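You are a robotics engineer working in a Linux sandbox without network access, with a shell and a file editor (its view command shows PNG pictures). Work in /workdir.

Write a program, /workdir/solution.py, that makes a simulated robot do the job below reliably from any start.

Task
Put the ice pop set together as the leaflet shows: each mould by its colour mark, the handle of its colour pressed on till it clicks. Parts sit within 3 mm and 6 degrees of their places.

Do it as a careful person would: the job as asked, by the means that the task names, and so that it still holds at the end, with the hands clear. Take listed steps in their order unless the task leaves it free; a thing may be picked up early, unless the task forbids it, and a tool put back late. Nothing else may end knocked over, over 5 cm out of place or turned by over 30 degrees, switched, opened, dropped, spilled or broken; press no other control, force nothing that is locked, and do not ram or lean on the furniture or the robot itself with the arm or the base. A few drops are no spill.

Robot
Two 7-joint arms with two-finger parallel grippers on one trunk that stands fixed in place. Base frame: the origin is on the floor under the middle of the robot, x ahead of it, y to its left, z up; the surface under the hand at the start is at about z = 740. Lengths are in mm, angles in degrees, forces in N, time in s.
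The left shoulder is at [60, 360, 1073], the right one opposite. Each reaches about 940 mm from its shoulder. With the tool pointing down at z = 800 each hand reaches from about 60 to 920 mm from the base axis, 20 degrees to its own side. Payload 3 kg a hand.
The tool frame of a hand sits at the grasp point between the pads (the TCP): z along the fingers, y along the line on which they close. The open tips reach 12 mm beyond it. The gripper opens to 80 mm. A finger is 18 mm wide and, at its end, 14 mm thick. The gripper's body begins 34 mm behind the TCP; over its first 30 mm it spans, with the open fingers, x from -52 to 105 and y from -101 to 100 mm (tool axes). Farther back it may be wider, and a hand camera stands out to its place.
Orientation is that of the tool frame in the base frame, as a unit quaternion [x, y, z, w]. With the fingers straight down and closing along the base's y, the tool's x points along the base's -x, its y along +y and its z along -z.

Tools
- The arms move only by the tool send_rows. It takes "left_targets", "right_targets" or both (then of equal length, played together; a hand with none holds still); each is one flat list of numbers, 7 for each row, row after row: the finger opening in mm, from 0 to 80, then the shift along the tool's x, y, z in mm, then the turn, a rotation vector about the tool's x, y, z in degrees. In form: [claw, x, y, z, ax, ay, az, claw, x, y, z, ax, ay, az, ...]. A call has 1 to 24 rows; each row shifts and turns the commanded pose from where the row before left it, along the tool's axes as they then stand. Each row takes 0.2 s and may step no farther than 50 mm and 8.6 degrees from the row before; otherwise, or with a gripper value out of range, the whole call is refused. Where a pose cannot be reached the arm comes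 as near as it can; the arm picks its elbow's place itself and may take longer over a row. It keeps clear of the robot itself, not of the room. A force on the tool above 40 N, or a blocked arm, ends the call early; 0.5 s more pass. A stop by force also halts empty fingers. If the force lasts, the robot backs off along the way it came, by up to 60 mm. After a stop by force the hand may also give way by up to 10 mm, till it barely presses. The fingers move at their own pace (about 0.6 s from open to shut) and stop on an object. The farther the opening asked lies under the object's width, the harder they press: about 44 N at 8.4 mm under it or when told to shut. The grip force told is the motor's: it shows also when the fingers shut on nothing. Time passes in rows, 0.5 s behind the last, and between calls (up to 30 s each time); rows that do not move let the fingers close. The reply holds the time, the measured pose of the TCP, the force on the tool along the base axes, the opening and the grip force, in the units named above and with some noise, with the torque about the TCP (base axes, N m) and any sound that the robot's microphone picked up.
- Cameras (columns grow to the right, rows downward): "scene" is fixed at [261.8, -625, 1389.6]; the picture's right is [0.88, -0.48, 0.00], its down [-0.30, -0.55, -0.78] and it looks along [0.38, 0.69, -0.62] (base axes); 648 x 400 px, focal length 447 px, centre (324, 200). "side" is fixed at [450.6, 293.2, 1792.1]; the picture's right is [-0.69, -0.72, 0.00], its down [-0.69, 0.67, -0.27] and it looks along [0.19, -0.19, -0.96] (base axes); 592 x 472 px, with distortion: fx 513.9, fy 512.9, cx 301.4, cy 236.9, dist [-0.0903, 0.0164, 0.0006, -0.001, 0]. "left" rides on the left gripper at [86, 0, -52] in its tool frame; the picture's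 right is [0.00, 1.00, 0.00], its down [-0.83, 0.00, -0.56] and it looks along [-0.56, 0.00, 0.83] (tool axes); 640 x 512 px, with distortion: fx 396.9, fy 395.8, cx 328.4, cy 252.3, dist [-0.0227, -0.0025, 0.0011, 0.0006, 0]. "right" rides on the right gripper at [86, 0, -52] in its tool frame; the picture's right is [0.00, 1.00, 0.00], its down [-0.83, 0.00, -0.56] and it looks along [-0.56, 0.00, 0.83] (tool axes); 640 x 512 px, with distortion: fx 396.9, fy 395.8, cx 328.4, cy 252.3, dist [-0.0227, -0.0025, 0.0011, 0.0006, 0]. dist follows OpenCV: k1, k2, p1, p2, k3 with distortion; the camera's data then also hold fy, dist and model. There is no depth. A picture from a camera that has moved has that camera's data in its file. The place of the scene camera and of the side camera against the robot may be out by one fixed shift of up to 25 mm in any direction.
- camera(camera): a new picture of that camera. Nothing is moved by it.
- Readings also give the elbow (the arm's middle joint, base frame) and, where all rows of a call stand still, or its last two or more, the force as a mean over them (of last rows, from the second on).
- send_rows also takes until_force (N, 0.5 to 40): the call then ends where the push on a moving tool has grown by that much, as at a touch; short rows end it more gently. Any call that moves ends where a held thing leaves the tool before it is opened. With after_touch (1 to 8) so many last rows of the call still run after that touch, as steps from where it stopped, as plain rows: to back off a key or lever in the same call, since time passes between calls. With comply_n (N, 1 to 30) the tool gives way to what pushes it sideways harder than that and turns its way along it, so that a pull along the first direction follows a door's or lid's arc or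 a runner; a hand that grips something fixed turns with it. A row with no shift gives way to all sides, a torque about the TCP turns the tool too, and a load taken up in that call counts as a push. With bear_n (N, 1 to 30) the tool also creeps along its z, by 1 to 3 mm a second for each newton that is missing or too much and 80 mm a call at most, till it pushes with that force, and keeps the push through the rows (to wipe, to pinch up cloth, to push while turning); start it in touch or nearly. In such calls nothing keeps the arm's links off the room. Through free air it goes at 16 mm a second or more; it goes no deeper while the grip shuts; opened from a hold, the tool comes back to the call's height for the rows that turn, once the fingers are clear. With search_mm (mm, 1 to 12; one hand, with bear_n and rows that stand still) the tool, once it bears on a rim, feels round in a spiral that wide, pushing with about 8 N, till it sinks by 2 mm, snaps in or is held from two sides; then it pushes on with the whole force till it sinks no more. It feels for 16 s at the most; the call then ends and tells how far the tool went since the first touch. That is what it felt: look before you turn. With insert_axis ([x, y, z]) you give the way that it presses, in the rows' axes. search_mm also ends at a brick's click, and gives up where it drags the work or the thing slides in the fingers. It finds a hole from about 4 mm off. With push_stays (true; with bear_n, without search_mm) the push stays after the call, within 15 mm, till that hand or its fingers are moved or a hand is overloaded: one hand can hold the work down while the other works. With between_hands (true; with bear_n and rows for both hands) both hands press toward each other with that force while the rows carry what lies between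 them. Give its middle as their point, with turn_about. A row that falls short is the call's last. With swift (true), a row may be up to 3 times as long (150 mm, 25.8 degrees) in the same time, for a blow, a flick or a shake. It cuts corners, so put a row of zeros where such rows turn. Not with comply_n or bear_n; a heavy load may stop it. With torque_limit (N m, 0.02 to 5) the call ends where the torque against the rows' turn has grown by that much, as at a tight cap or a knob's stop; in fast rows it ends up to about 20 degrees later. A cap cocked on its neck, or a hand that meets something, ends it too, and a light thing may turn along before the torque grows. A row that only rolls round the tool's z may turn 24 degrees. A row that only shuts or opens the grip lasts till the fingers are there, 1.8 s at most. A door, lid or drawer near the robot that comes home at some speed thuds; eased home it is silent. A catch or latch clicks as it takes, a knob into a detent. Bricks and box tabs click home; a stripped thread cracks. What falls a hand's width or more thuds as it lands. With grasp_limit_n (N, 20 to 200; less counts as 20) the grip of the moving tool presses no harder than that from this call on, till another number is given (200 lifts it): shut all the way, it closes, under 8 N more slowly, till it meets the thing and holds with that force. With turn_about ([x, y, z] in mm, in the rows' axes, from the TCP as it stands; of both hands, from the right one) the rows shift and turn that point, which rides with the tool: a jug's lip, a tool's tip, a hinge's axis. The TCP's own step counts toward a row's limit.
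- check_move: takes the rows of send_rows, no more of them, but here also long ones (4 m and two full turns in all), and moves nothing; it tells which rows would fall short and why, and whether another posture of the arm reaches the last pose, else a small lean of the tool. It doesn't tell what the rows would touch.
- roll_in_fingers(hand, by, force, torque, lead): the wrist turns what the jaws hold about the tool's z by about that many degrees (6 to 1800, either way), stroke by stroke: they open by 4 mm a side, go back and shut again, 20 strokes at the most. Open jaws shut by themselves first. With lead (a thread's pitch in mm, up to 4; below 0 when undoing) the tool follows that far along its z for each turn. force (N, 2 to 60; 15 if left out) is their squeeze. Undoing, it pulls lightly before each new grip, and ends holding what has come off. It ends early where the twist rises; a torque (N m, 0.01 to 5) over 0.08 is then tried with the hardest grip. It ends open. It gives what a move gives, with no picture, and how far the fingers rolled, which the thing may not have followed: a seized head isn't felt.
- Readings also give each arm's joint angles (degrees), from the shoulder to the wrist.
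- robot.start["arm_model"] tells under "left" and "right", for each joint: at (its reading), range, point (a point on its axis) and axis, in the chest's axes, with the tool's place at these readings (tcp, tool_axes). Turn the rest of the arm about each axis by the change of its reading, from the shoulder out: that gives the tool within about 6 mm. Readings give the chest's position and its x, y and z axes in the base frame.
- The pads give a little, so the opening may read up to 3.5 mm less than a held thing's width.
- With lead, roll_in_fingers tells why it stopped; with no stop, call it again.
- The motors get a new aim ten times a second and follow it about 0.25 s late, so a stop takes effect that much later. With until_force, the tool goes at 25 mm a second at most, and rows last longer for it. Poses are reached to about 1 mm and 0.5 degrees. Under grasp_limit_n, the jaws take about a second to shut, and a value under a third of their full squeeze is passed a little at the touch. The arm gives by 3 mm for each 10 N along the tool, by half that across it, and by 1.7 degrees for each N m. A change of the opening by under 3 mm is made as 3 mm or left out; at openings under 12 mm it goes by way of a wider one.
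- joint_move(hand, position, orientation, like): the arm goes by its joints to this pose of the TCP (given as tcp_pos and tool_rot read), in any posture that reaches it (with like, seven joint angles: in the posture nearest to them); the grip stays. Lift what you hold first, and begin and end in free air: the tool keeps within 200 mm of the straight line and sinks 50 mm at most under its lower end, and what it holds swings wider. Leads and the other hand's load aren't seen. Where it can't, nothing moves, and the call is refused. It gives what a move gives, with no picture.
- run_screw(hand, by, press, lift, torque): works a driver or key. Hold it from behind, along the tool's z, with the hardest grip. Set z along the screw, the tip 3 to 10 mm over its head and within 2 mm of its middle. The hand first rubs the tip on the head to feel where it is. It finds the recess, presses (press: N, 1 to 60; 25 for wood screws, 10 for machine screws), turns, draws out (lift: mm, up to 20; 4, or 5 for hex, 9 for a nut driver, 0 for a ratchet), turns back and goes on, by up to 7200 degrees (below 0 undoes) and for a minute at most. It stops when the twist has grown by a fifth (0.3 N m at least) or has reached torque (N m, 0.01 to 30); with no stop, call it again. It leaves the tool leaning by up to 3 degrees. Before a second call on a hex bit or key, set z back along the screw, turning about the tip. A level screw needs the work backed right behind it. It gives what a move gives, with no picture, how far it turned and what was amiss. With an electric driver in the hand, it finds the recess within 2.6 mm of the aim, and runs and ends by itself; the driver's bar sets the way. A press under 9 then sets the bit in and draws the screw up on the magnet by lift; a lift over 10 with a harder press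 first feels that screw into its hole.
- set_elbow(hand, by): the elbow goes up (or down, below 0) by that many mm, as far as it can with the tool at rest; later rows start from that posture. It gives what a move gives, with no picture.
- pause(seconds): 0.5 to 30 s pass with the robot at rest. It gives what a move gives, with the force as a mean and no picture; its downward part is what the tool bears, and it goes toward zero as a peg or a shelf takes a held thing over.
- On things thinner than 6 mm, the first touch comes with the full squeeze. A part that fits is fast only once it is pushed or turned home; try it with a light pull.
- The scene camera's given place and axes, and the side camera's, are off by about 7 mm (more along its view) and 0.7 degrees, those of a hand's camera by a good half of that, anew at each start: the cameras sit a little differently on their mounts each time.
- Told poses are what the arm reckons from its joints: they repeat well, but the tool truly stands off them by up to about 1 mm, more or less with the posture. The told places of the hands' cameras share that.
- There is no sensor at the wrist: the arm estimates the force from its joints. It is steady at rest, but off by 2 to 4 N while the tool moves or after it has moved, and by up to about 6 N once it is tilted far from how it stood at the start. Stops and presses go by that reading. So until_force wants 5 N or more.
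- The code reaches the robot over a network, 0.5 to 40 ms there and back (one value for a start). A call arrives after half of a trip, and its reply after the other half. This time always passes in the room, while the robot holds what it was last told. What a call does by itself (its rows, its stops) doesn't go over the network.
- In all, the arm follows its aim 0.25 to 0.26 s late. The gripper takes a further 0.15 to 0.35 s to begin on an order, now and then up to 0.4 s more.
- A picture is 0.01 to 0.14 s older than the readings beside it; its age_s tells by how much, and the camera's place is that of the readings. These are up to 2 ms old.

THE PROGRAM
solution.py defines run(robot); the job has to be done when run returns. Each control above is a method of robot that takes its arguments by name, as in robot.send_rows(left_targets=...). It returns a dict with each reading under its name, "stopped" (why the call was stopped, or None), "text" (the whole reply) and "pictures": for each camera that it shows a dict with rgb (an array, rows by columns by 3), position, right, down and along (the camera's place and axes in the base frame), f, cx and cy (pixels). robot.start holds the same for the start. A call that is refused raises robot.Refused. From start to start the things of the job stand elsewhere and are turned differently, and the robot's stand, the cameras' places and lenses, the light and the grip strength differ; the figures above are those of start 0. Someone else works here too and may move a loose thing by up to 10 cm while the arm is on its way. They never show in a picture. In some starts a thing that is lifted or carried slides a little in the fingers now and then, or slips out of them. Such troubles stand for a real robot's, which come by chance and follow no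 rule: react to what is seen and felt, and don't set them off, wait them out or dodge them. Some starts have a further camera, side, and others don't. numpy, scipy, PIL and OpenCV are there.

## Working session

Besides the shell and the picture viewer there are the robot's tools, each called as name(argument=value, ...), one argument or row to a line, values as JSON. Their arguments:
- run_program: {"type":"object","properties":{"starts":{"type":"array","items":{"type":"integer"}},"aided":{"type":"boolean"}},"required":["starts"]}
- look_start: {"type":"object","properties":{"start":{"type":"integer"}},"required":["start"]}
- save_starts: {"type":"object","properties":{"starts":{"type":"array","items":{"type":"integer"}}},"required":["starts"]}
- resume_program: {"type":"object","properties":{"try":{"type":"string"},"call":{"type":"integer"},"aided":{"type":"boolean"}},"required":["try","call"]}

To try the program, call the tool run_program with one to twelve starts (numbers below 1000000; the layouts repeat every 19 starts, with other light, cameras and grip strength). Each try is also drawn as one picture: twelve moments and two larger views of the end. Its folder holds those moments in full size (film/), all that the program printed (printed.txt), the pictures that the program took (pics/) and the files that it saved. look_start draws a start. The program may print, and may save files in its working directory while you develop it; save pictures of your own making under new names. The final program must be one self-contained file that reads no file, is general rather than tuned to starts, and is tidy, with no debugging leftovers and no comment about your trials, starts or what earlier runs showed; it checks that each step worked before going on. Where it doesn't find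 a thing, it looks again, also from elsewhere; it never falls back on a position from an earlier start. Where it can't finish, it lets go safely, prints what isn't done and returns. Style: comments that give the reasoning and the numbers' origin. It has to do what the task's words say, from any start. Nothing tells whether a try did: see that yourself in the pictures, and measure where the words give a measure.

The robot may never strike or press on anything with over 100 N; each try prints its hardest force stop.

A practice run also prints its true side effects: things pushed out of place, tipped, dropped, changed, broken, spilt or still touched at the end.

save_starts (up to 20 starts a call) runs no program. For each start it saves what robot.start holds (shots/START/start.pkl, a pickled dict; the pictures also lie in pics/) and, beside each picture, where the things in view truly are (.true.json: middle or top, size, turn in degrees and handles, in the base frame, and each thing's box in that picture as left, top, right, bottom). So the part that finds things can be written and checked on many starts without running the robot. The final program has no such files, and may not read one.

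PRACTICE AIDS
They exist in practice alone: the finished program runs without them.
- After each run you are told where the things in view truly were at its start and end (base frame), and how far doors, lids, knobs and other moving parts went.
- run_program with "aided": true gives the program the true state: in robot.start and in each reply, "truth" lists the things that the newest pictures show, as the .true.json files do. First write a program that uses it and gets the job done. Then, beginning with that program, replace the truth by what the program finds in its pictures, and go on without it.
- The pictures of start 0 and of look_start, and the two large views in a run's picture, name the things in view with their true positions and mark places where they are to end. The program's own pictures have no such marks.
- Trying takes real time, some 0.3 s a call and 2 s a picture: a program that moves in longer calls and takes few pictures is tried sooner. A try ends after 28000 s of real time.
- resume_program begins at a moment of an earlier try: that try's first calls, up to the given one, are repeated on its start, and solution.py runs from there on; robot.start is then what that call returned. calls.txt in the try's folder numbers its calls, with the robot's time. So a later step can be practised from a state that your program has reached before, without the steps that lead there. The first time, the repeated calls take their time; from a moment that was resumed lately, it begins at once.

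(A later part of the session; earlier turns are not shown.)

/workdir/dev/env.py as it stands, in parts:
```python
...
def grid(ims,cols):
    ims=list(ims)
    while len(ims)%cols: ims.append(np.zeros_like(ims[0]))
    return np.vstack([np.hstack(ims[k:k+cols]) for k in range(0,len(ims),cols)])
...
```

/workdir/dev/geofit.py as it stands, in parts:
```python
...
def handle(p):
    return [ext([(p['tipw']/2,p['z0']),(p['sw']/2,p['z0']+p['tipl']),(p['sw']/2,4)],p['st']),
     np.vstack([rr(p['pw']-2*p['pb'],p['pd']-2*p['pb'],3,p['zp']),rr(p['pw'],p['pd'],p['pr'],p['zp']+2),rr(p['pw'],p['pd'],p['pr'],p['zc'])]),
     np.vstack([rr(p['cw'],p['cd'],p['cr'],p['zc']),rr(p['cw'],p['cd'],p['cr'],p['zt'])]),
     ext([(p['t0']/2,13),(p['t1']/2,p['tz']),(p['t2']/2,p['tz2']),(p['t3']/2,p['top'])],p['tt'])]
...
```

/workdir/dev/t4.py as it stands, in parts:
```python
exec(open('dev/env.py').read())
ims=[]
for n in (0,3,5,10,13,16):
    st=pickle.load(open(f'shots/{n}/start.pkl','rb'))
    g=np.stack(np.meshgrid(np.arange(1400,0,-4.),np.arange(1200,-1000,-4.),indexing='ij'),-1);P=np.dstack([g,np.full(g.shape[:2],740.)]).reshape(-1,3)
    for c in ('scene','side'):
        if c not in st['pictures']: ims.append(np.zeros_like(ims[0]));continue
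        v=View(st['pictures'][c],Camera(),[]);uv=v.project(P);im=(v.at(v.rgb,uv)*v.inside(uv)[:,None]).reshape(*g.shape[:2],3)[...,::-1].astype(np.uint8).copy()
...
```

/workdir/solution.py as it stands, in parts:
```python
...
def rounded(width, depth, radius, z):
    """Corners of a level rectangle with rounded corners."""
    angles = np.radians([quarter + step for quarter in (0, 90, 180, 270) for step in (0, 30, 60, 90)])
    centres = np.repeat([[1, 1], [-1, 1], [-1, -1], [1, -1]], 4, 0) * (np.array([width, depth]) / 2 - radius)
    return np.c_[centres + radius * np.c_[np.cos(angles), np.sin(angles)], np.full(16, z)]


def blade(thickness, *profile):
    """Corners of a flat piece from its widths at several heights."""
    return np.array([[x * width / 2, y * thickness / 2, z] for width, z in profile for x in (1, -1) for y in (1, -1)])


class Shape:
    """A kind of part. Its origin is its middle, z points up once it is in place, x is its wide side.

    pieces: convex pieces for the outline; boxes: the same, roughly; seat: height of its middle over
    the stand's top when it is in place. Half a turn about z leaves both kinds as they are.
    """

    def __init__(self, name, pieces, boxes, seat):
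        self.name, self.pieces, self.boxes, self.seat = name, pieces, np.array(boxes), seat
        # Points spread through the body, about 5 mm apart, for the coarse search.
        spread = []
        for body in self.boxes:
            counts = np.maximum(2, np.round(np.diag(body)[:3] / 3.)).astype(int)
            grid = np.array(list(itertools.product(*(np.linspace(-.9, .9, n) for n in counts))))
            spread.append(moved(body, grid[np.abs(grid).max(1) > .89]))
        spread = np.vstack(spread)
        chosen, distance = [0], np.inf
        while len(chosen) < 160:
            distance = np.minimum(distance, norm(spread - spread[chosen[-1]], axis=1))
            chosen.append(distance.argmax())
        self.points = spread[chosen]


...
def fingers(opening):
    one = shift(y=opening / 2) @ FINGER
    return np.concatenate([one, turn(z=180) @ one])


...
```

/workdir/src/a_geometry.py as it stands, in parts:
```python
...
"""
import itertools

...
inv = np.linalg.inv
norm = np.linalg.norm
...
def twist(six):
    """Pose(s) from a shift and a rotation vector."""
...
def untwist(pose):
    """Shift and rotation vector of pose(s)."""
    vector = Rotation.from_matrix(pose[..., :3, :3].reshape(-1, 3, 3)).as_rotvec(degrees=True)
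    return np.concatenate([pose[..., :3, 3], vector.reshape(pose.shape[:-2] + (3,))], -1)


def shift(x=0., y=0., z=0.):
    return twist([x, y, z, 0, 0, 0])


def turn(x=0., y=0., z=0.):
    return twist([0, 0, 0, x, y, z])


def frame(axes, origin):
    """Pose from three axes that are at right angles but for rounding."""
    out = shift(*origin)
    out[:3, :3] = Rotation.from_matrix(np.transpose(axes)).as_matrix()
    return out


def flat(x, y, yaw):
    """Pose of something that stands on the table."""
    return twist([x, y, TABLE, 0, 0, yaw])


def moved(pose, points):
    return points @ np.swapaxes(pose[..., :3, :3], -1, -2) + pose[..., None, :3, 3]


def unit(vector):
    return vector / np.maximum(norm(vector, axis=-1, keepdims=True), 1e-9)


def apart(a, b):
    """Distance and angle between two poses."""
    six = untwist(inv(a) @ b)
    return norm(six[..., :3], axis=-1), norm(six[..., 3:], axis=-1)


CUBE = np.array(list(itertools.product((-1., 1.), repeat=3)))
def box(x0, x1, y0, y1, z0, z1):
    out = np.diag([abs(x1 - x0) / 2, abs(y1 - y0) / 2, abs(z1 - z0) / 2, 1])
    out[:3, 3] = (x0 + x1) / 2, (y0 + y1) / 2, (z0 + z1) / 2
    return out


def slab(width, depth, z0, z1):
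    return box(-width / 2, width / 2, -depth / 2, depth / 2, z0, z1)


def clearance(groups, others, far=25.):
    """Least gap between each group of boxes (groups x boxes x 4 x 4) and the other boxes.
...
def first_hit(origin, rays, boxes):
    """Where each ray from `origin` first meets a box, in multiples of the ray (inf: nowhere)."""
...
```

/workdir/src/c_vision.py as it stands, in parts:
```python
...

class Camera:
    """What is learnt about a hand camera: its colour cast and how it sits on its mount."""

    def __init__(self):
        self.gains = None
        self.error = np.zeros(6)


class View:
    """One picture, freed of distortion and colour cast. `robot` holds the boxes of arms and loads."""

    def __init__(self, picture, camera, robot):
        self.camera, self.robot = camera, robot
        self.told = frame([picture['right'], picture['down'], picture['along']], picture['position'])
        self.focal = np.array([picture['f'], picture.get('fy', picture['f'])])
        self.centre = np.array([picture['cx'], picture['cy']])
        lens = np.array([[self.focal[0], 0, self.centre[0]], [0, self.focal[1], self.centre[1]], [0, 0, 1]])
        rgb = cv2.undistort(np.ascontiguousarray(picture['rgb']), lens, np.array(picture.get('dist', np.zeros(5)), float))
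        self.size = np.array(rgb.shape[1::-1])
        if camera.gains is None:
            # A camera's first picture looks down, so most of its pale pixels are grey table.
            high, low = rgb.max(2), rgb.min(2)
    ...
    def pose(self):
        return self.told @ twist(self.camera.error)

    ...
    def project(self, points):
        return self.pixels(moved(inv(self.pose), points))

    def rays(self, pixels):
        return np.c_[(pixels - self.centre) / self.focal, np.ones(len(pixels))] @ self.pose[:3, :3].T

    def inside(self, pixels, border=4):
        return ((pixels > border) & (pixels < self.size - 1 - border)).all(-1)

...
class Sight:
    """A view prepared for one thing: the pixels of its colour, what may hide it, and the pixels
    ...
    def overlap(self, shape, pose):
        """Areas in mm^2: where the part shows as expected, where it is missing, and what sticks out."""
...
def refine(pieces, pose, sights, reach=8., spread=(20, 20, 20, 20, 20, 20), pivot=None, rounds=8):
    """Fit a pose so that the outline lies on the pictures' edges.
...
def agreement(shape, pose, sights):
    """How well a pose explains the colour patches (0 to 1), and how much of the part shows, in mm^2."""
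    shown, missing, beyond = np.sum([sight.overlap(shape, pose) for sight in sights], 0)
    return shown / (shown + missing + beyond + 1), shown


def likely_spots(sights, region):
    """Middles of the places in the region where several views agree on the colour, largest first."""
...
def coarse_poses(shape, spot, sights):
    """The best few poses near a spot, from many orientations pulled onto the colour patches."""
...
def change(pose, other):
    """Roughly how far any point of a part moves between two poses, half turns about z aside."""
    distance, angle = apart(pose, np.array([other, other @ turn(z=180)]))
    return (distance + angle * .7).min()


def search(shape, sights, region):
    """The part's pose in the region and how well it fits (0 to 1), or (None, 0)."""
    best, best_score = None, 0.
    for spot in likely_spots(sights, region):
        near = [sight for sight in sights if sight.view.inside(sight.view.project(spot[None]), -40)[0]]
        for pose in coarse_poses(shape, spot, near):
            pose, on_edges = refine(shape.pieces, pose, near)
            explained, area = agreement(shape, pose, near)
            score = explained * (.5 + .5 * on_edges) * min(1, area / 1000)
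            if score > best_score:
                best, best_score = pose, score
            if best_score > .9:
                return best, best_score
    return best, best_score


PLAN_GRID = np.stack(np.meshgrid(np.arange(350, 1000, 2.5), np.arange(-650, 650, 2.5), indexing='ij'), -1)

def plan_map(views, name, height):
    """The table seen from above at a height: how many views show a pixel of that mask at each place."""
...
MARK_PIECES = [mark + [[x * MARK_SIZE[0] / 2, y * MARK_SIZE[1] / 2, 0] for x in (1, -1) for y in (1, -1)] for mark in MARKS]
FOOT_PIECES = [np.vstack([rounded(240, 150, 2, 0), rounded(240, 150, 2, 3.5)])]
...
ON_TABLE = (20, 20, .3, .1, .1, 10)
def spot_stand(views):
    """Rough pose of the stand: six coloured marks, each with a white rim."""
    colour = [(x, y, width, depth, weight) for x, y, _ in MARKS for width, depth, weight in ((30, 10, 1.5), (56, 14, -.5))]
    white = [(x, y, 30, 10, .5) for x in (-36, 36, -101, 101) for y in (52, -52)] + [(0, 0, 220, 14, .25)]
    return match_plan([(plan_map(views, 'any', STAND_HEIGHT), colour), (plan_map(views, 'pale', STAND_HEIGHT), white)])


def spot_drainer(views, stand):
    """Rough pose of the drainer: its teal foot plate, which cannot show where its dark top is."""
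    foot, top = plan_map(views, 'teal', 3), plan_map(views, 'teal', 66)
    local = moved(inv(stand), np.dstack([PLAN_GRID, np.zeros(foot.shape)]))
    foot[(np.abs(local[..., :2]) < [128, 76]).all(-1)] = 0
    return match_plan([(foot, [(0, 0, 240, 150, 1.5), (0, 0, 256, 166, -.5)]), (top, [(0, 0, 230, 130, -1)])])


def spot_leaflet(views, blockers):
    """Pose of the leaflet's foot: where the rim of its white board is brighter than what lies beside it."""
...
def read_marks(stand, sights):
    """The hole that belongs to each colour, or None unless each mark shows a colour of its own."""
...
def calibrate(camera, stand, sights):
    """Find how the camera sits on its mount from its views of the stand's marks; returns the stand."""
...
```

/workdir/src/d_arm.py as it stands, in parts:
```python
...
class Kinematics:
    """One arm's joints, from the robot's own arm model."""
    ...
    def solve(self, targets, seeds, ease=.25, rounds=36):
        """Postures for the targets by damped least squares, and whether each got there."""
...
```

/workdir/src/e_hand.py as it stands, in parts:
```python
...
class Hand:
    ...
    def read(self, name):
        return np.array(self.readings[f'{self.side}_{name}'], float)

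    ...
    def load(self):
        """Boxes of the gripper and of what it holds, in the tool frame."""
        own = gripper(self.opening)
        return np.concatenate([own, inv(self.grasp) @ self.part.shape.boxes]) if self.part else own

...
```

View /workdir/my/a.png

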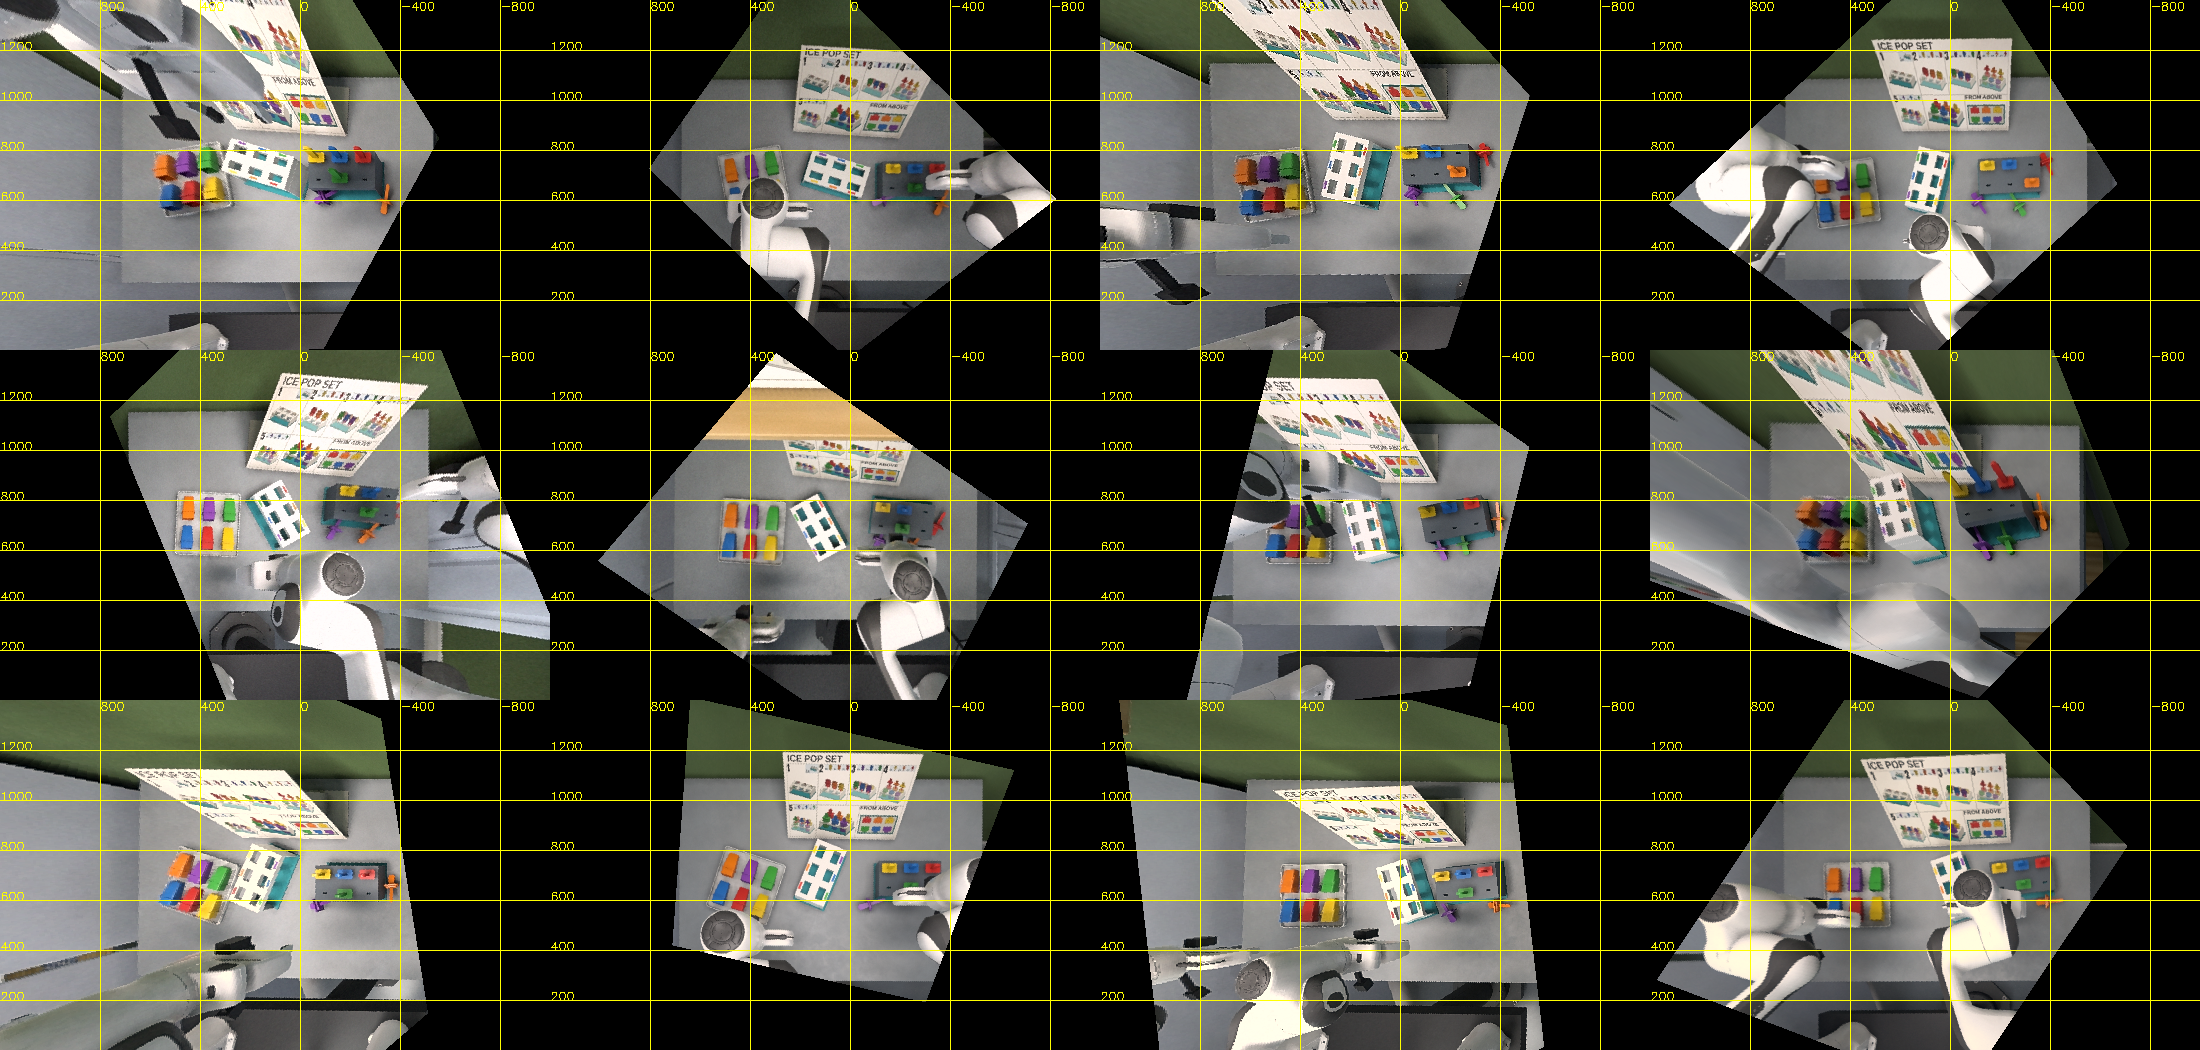

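```bash
cd /workdir && python - <<'E'
exec(open('dev/env.py').read())
ims=[]
for n in range(19):
    st=pickle.load(open(f'shots/{n}/start.pkl','rb'))
    for c in ('side',):
        if c not in st['pictures']: continue
        p=st['pictures'][c];im=cv2.resize(p['rgb'][...,::-1],(480,360));cv2.putText(im,f"{n} {np.round(p['position'])}",(5,20),0,.6,(0,255,255),2);ims.append(im)
st=pickle.load(open(f'shots/5/start.pkl','rb'));ims.append(cv2.resize(st['pictures']['scene']['rgb'][...,::-1],(480,360)))
cv2.imwrite('my/a.png',grid(ims,4))
E
```

```text
(no output)
```

View /workdir/my/a.png

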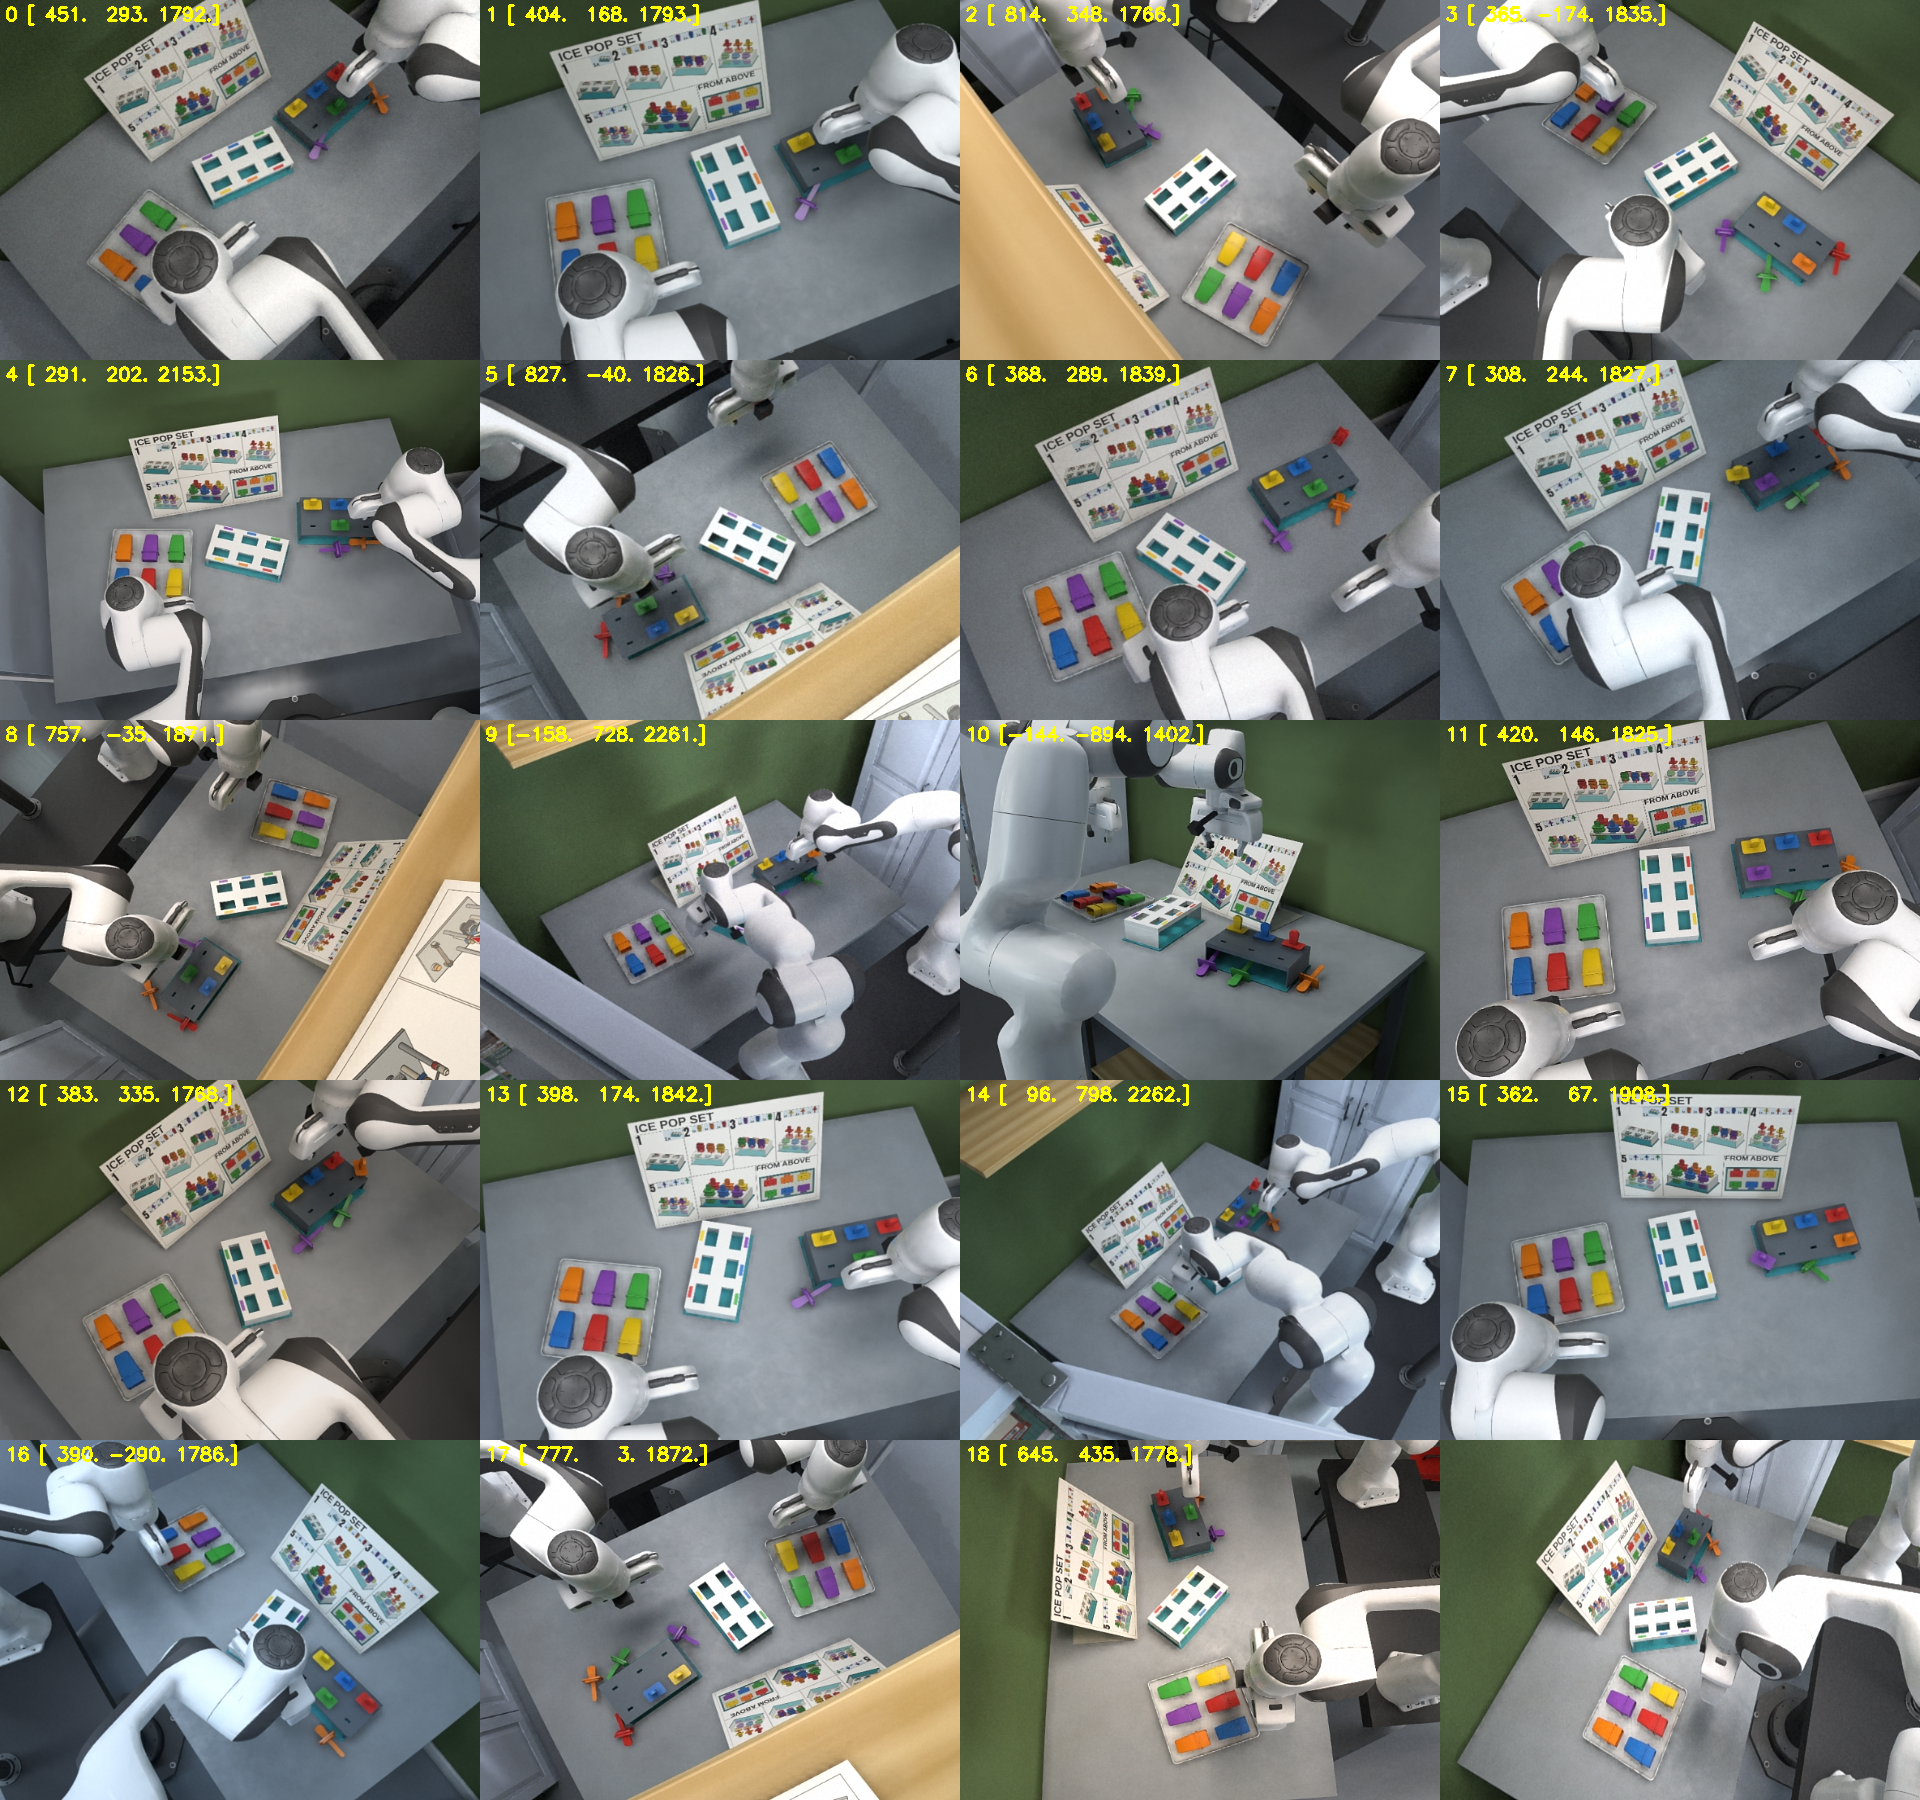

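```bash
cd /workdir && python - <<'E'
exec(open('dev/env.py').read())
def ray(n,c,u,v):
    st=pickle.load(open(f'shots/{n}/start.pkl','rb'));w=View(st['pictures'][c],Camera(),[])
    uv=np.array([[u,v]])*w.size/[480,360];return w.pose[:3,3],w.rays(uv)[0]
for n,c,u,v,what in((9,'side',385,20,'right junction'),(14,'side',325,20,'right junction'),(5,'scene',215,20,'right junction'),(10,'side',170,60,'left junction')):
    o,r=ray(n,c,u,v);print(what,[o+r*(x-o[0])/r[0] for x in(1100,1150,1200)])
for n,c,u,v in((9,'side',35,45),(9,'side',150,0),(14,'side',20,105),(14,'side',170,0),(2,'side',100,200),(5,'side',340,280),(8,'side',380,180),(17,'side',300,270)):
    o,r=ray(n,c,u,v);print('shelf',n,[o+r*(z-o[2])/r[2] for z in(1350,1450,1550,1650)])
for n,c,u,v in((9,'side',100,260),(14,'side',200,300)):
    o,r=ray(n,c,u,v);print('cab top',n,[o+r*(z-o[2])/r[2] for z in(1750,1900,2000)])
E
```

```text
right junction [array([ 1100. , -1076.3,   875.4]), array([ 1150. , -1148. ,   820.4]), array([ 1200. , -1219.6,   765.3])]
right junction [array([ 1100. , -1433.6,   451.7]), array([ 1150. , -1544.7,   361.6]), array([ 1200. , -1655.7,   271.5])]
right junction [array([1100. , -623.5,  705.3]), array([1150. , -717.8,  626.1]), array([1200. , -812.1,  547. ])]
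left junction [array([1100. ,  823.3, 1091.8]), array([1150. ,  892.4, 1079.3]), array([1200. ,  961.4, 1066.8])]
shelf 9 [array([1214.3,  506. , 1350. ]), array([1063.6,  530.3, 1450. ]), array([ 912.9,  554.6, 1550. ]), array([ 762.2,  578.9, 1650. ])]
shelf 9 [array([1232.2,   90.9, 1350. ]), array([1079.5,  160.7, 1450. ]), array([ 926.9,  230.6, 1550. ]), array([ 774.2,  300.5, 1650. ])]
shelf 14 [array([1055.3,  443.5, 1350. ]), array([ 950. ,  482.3, 1450. ]), array([ 844.8,  521.2, 1550. ]), array([ 739.5,  560.1, 1650. ])]
shelf 14 [array([1045.2, -136.8, 1350. ]), array([ 941. ,  -34.3, 1450. ]), array([ 836.9,   68.2, 1550. ]), array([ 732.7,  170.7, 1650. ])]
shelf 2 [array([ 865.7,  153.2, 1350. ]), array([ 853.3,  200. , 1450. ]), array([ 840.9,  246.7, 1550. ]), array([ 828.5,  293.4, 1650. ])]
shelf 5 [array([ 916.5,   33.9, 1350. ]), array([ 897.6,   18.3, 1450. ]), array([ 878.7,    2.6, 1550. ]), array([ 859.8,  -13. , 1650. ])]
shelf 8 [array([ 890.1,  144.9, 1350. ]), array([ 864.5,  110.3, 1450. ]), array([ 838.9,   75.7, 1550. ]), array([ 813.3,   41.1, 1650. ])]
shelf 17 [array([ 865.6,   36.8, 1350. ]), array([ 848.6,   30.3, 1450. ]), array([ 831.6,   23.8, 1550. ]), array([ 814.6,   17.3, 1650. ])]
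cab top 9 [array([ 149.1,  710.4, 1750. ]), array([  58.8,  715.4, 1900. ]), array([  -1.4,  718.8, 2000. ])]
cab top 14 [array([ 233.6,  687.5, 1750. ]), array([ 193.1,  719.9, 1900. ]), array([ 166.2,  741.5, 2000. ])]
```

```bash
cd /workdir && grep -rhi "snap" runs/00[34]*/printed.txt runs/00[34]*/calls.txt runs/00[34]*/*.txt | head -5; head -c 1500 runs/004_start38/calls.txt; python - <<'E'
import pickle
st=pickle.load(open('/workdir/shots/0/start.pkl','rb'));print(list(st))
E
```

```text
     ['heard: snap']
     ['heard: snap']
     ['heard: snap']
     ['heard: snap']
1 2.3 s send_rows
2 4.0 s send_rows
3 5.3 s send_rows
4 6.4 s send_rows
5 8.0 s send_rows
6 10.2 s send_rows
7 10.2 s camera
8 16.9 s send_rows
9 17.8 s send_rows
10 17.8 s camera
11 20.1 s send_rows
12 20.1 s camera
13 21.5 s send_rows
14 22.4 s send_rows
15 22.4 s camera
16 23.6 s send_rows
17 28.7 s send_rows
18 29.9 s send_rows
19 31.0 s send_rows
20 32.8 s send_rows
21 35.0 s send_rows
22 35.0 s camera
23 40.1 s send_rows
24 41.0 s send_rows
25 41.0 s camera
26 43.9 s send_rows
27 43.9 s camera
28 45.1 s send_rows
29 46.0 s send_rows
30 46.0 s camera
31 47.4 s send_rows
32 52.7 s send_rows
33 56.8 s send_rows
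34 56.8 s camera
35 58.2 s send_rows
36 59.5 s send_rows
37 61.6 s send_rows
38 61.7 s camera
39 63.8 s send_rows
40 63.8 s camera
41 64.8 s send_rows
42 64.8 s camera
43 67.2 s send_rows
44 67.2 s camera
45 68.3 s send_rows
46 69.5 s send_rows
47 70.6 s send_rows
48 71.7 s send_rows
49 72.9 s send_rows
50 74.0 s send_rows
51 75.1 s send_rows
52 76.3 s send_rows
53 77.4 s send_rows
54 78.5 s send_rows
55 79.7 s send_rows
56 80.8 s send_rows
57 80.8 s camera
58 82.9 s send_rows
59 83.8 s send_rows
60 83.8 s camera
['stopped', 'text', 'clock', 'left_tcp_pos', 'left_tool_rot', 'left_contact_force', 'left_wrist_torque', 'left_gripper_width', 'left_finger_force', 'left_joint angles', 'left_elbow', 'right_tcp_pos', 'right_tool_rot', 'right_contact_force', 'right_wrist_torque', 'right_gripper_width', 'right_finger_force', 'right_joint angles', 'right_elbow', 'chest position', 'chest axes', 'pictures', 'arm_model']
```

```bash
cd /workdir && cat > src/b_shapes.py <<'E'


# ---------------------------------------------------------------------------------------------
# The set and the gripper. All sizes were measured in close pictures of the hand cameras.
# ---------------------------------------------------------------------------------------------

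TABLE = 740.
# The table, and walls just short of the cupboards at its ends and of the wall behind it.
ROOM = np.array([box(0, 1500, -1200, 1200, TABLE - 200, TABLE), box(1100, 1500, -1200, 1200, 0, 2000),
                 box(150, 1500, 740, 1200, 0, 2000), box(150, 1500, -1200, -740, 0, 2000)])
OVER_TABLE = [(300, 1000), (-560, 720), (TABLE + 2, TABLE + 150)]

# The leaflet's steps 2 and 3 put the moulds in in this order, and steps 4 and 5 the handles.
COLOURS = ('yellow', 'orange', 'red', 'purple', 'blue', 'green')
# Lowest and highest hue and least saturation, with the grey table taken as white. Blue needs
# more saturation than the rest because the drainer's grey is bluish.
HUES = {'red': (-16, 13, .27), 'orange': (13, 37, .25), 'yellow': (37, 66, .27), 'green': (92, 145, .22),
        'teal': (168, 198, .35), 'blue': (201, 230, .42), 'purple': (255, 315, .2)}


def rack(foot, top, height, thickness, pitch, hole):
    """Boxes of a foot plate, two end walls and a top plate with two rows of three holes."""
    xs = [-top[0] / 2, *(k * pitch[0] + side * hole[0] / 2 for k in (-1, 0, 1) for side in (-1, 1)), top[0] / 2]
    ys = [-top[1] / 2, *(k * pitch[1] + side * hole[1] / 2 for k in (-.5, .5) for side in (-1, 1)), top[1] / 2]
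    return np.array([slab(*foot, 0, 4), box(xs[0], xs[0] + 4, ys[0], ys[-1], 0, height),
                     box(xs[-1] - 4, xs[-1], ys[0], ys[-1], 0, height)]
                    + [box(xs[0], xs[-1], *ys[k:k + 2], height - thickness, height) for k in (0, 2, 4)]
                    + [box(*xs[k:k + 2], ys[0], ys[-1], height - thickness, height) for k in (0, 2, 4, 6)])


STAND_HEIGHT, DRAINER_HEIGHT, TRAY_HEIGHT = 70., 66., 14.
STAND = rack((236, 132), (224, 116), STAND_HEIGHT, 15, (72, 58), (47.4, 27.4))
DRAINER = rack((240, 150), (230, 130), DRAINER_HEIGHT, 12, (80, 70), (15, 6.5))
HOLES = np.array([[x, y, STAND_HEIGHT] for y in (29, -29) for x in (-72, 0, 72)])
MARKS = np.array([[x, y, STAND_HEIGHT] for y in (52, -52) for x in (-72, 0, 72)])
MARK_SIZE = (28, 8)
# The leaflet is an A3 board that leans back at 62 degrees from its foot, with a prop behind it.
BOARD_SIZE = (420, 297)
BOARD = turn(x=62)
LEAFLET = np.array([BOARD @ box(-213, 213, -3, 300, -60, 3), box(-213, 213, 70, 196, 0, 130),
                    box(-213, 213, 135, 180, 0, 266)])

# The gripper in its tool frame: palm, its upper half, the box on its back, the camera, its rod and the wrist.
GRIPPER = np.array([box(-21, 21, -101, 101, -62, -34), box(-30, 30, -103, 103, -100, -62),
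                    box(-53, -29, -17, 17, -87, -49), shift(93, 0, -68) @ turn(y=-34) @ slab(28, 27, -14, 14),
                    shift(56, 0, -87) @ turn(y=-22) @ slab(60, 12, -6, 6), box(-45, 45, -45, 45, -190, -100),
                    box(-32, 32, -104, 104, -160, -100)])
# One finger with its pad's face at y = 0: the tip, then the shank that slopes outwards.
FINGER = np.array([box(-9, 9, 0, 15, -8, 12), box(-10, 10, 3, 21, -16, -8), box(-10.5, 10.5, 6, 26, -35, -16)])
HAND_CAMERA = frame([[0, 1, 0], [-.827, 0, -.562], [-.562, 0, .827]], [86, 0, -52])
# Round a part the jaws open 6 mm a side, some four times the error of sight. They come to it, and
# leave it, on a straight line that is long enough to take the fingertips clear of it.
PLAY = 12.
STANDOFF = 55.


def gripper(*openings):
    """Boxes of the gripper with its fingers at each of the openings (numbers, or arrays of them)."""
    ones = [twist(np.multiply.outer(opening, [0, .5, 0, 0, 0, 0]))[..., None, :, :] @ FINGER for opening in openings]
    body = np.broadcast_to(GRIPPER, np.shape(openings[0]) + GRIPPER.shape)
    return np.concatenate(ones + [turn(z=180) @ one for one in ones] + [body], -3)


def rounded(width, depth, radius, z):
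    """Corners of a level rectangle with rounded corners."""
    angles = np.radians([quarter + step for quarter in (0, 90, 180, 270) for step in (0, 30, 60, 90)])
    centres = np.repeat([[1, 1], [-1, 1], [-1, -1], [1, -1]], 4, 0) * (np.array([width, depth]) / 2 - radius)
    return np.c_[centres + radius * np.c_[np.cos(angles), np.sin(angles)], np.full(16, z)]


def blade(thickness, *profile):
    """Corners of a flat piece from its widths at several heights."""
    return np.array([[x * width / 2, y * thickness / 2, z] for width, z in profile for x in (1, -1) for y in (1, -1)])


# How the jaws can close on a part: along its y, x or z.
ACROSS_DEPTH, ACROSS_WIDTH = turn(y=180), turn(z=90) @ turn(y=180)
ACROSS_HEIGHT = frame([[0, -1, 0], [0, 0, 1], [-1, 0, 0]], [0, 0, 0])


class Shape:
    """A kind of part. Its origin is its middle, z points up once it is in place, x is its wide side.
    Half a turn about z leaves both kinds as they are.

    pieces: convex pieces for the outline; boxes: the same, roughly; seat: height of its middle over
    the stand's top when it is in place; gaps: how far above that it may be let go; hover: how far
    above that it clears its neighbours; holds: rows of (where the pads touch, how the jaws close,
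    width there, first and last lean about the jaws' line, how far the TCP may stay back, cost).
    """

    def __init__(self, name, pieces, boxes, seat, gaps, hover, holds):
        self.name, self.pieces, self.boxes = name, pieces, np.array(boxes)
        self.seat, self.gaps, self.hover = seat, gaps, hover
        self.points = self.spread_points()
        # A grasp is the tool's pose in the part's frame. Hand-overs use only the plain ones.
        grasps = np.rec.array(
            [(turn(z=half) @ shift(*spot) @ across @ turn(y=lean) @ turn(z=flip) @ shift(z=-back),
              width, back, cost + back / 40, back == backs[0] and lean % 30 == 0)
             for spot, across, width, (first, last), backs, cost in holds
             for half, flip, lean, back in itertools.product((0, 180), (0, 180), range(first, last + 1, 15), backs)],
            dtype=[('pose', float, (4, 4)), ('width', float), ('back', float), ('cost', float), ('plain', bool)])
        self.grasps = grasps[clearance(grasps.pose[:, None] @ gripper(grasps.width + 4), self.boxes) > 1]

    def spread_points(self):
        """160 points spread evenly over the body, for the coarse search."""
        spread = []
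        for body in self.boxes:
            counts = np.maximum(2, np.round(np.diag(body)[:3] / 3.)).astype(int)
            grid = np.array(list(itertools.product(*(np.linspace(-.9, .9, n) for n in counts))))
            spread.append(moved(body, grid[np.abs(grid).max(1) > .89]))
        spread = np.vstack(spread)
        chosen, distance = [0], np.inf
        while len(chosen) < 160:
            distance = np.minimum(distance, norm(spread - spread[chosen[-1]], axis=1))
            chosen.append(distance.argmax())
        return spread[chosen]


# A tapered cup with a straight collar, and the flange that rests on the stand. It is let go while
# the taper still has play in the hole, so that it centres itself instead of dragging the stand.
MOULD = Shape('mould',
              [np.vstack([rounded(36, 18, 2.7, -45), rounded(46, 26, 4.6, 4.5), rounded(46, 26, 4.6, 45)]),
               np.vstack([rounded(52, 32.4, 5, 17), rounded(52, 32.4, 5, 20)])],
              [slab(40, 21, -45, -22), slab(44, 25, -22, 0), slab(46, 26, 0, 45), slab(52, 32, 17, 20)],
              seat=-17., gaps=(14, 20, 26, 32), hover=110.,
              holds=[((0, 0, 35), ACROSS_WIDTH, 46, (0, 105), (0, 4, 8), 0),
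                     ((0, 0, 35), ACROSS_DEPTH, 26, (0, 105), (0, 8), 0),
                     ((0, 0, 2), ACROSS_WIDTH, 46, (60, 135), (0, 8), .3),
                     ((0, 0, 2), ACROSS_DEPTH, 26, (60, 135), (0, 8), .3),
                     ((0, 0, -32), ACROSS_WIDTH, 42, (75, 180), (0, 5), .6),
                     ((0, 0, -32), ACROSS_DEPTH, 23, (75, 180), (0, 5), .4)])
# Stick, plug, cap and tab. Faces hold better than edges; the cap's end is for tight corners.
HANDLE = Shape('handle',
               [blade(3, (6, -53), (12, -47), (12, 4)),
                np.vstack([rounded(36.4, 17, 3, 3), rounded(41, 21.4, 5, 5.3), rounded(41, 21.4, 5, 10.2)]),
                np.vstack([rounded(54, 33.8, 5.3, 10), rounded(54, 33.8, 5.3, 13)]),
                blade(8, (18, 13), (24, 44.5), (19, 50), (9, 52.7))],
               [slab(12, 3, -53, 3), slab(41, 21, 3, 10), slab(53, 33, 10, 13), slab(23, 8, 13, 52)],
               seat=19., gaps=(0,), hover=125.,
               holds=[((0, 0, 37), ACROSS_DEPTH, 8, (0, 105), (0, 6), 0),
                      ((0, 0, 35), ACROSS_WIDTH, 23, (0, 120), (0, 5, 8), .6),
                      *(((0, 0, z), across, width, (60, 180), (0, 6), cost) for z in (-14, -27, -40)
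                        for across, width, cost in ((ACROSS_DEPTH, 3, .1), (ACROSS_WIDTH, 12, .4))),
                      ((23, 0, 8), ACROSS_HEIGHT, 10, (-90, 90), (3, 6), .8)])
E
python - <<'E'
s=open('/workdir/src/c_vision.py').read()
s=s.replace('''    """One picture, freed of distortion and colour cast. `robot` holds the boxes of arms and loads."""

    def __init__(self, picture, camera, robot):
        self.camera, self.robot = camera, robot
''','''    """One picture, freed of distortion and colour cast, with the boxes of the robot's own parts and
    the (part, pose) of what its hands held at that time."""

    def __init__(self, picture, camera, robot, loads=()):
        self.camera, self.robot, self.loads = camera, robot, loads
''')
old=s[s.index('def search(shape'):s.index('PLAN_GRID = ')]
new='''def best_fit(shape, guesses, sights, **options):
    """Refine the guesses until one fits well. Returns the best pose and its score (0 to 1), or (None, 0)."""
    best, best_score = None, 0.
    for guess in guesses:
        pose, on_edges = refine(shape.pieces, guess, sights, **options)
        explained, area = agreement(shape, pose, sights)
        # From the side a part shows 2000 to 4000 mm^2; a glimpse of under 600 proves little.
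        score = explained * (.5 + .5 * on_edges) * min(1, area / 600)
        if score > best_score:
            best, best_score = pose, score
        if best_score > GOOD_FIT:
            break
    return best, best_score


def search(shape, sights):
    """The part's pose anywhere on the table and its score, or (None, 0)."""
    best = (None, 0.)
    for spot in likely_spots(sights, OVER_TABLE):
        near = [sight for sight in sights if sight.view.inside(sight.view.project(spot[None]), -40)[0]]
        best = max(best, best_fit(shape, coarse_poses(shape, spot, near), near), key=lambda fit: fit[1])
        if best[1] > GOOD_FIT:
            break
    return best


'''
s=s.replace(old,new)
s=s.replace('''class Camera:''','''# A true fit scores about 0.9 or more; shadows and gloss can take that down to 0.75.
GOOD_FIT, FAIR_FIT = .88, .7


class Camera:''')
s=s.replace("plan_map(views, 'teal', 66)","plan_map(views, 'teal', DRAINER_HEIGHT)")
open('/workdir/src/c_vision.py','w').write(s)
E
cat > src/e_hand.py <<'E'


class Trouble(Exception):
    """A step did not work as planned; the job looks again and tries anew."""


# The arm's force reading is off by up to 6 N, so this is about the least that surely is a touch.
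TOUCH = 9.


class Hand:
    """One arm with its gripper and camera: readings, moves, and what it holds."""

    def __init__(self, robot, readings, world, side):
        self.robot, self.readings, self.world, self.side = robot, readings, world, side
        self.arm, self.camera = Kinematics(robot.start, side), Camera()
        self.other = None
        self.aim = self.pose          # the commanded pose, from which the next rows start
        self.order = 80.              # the opening last asked for
        self.part = None
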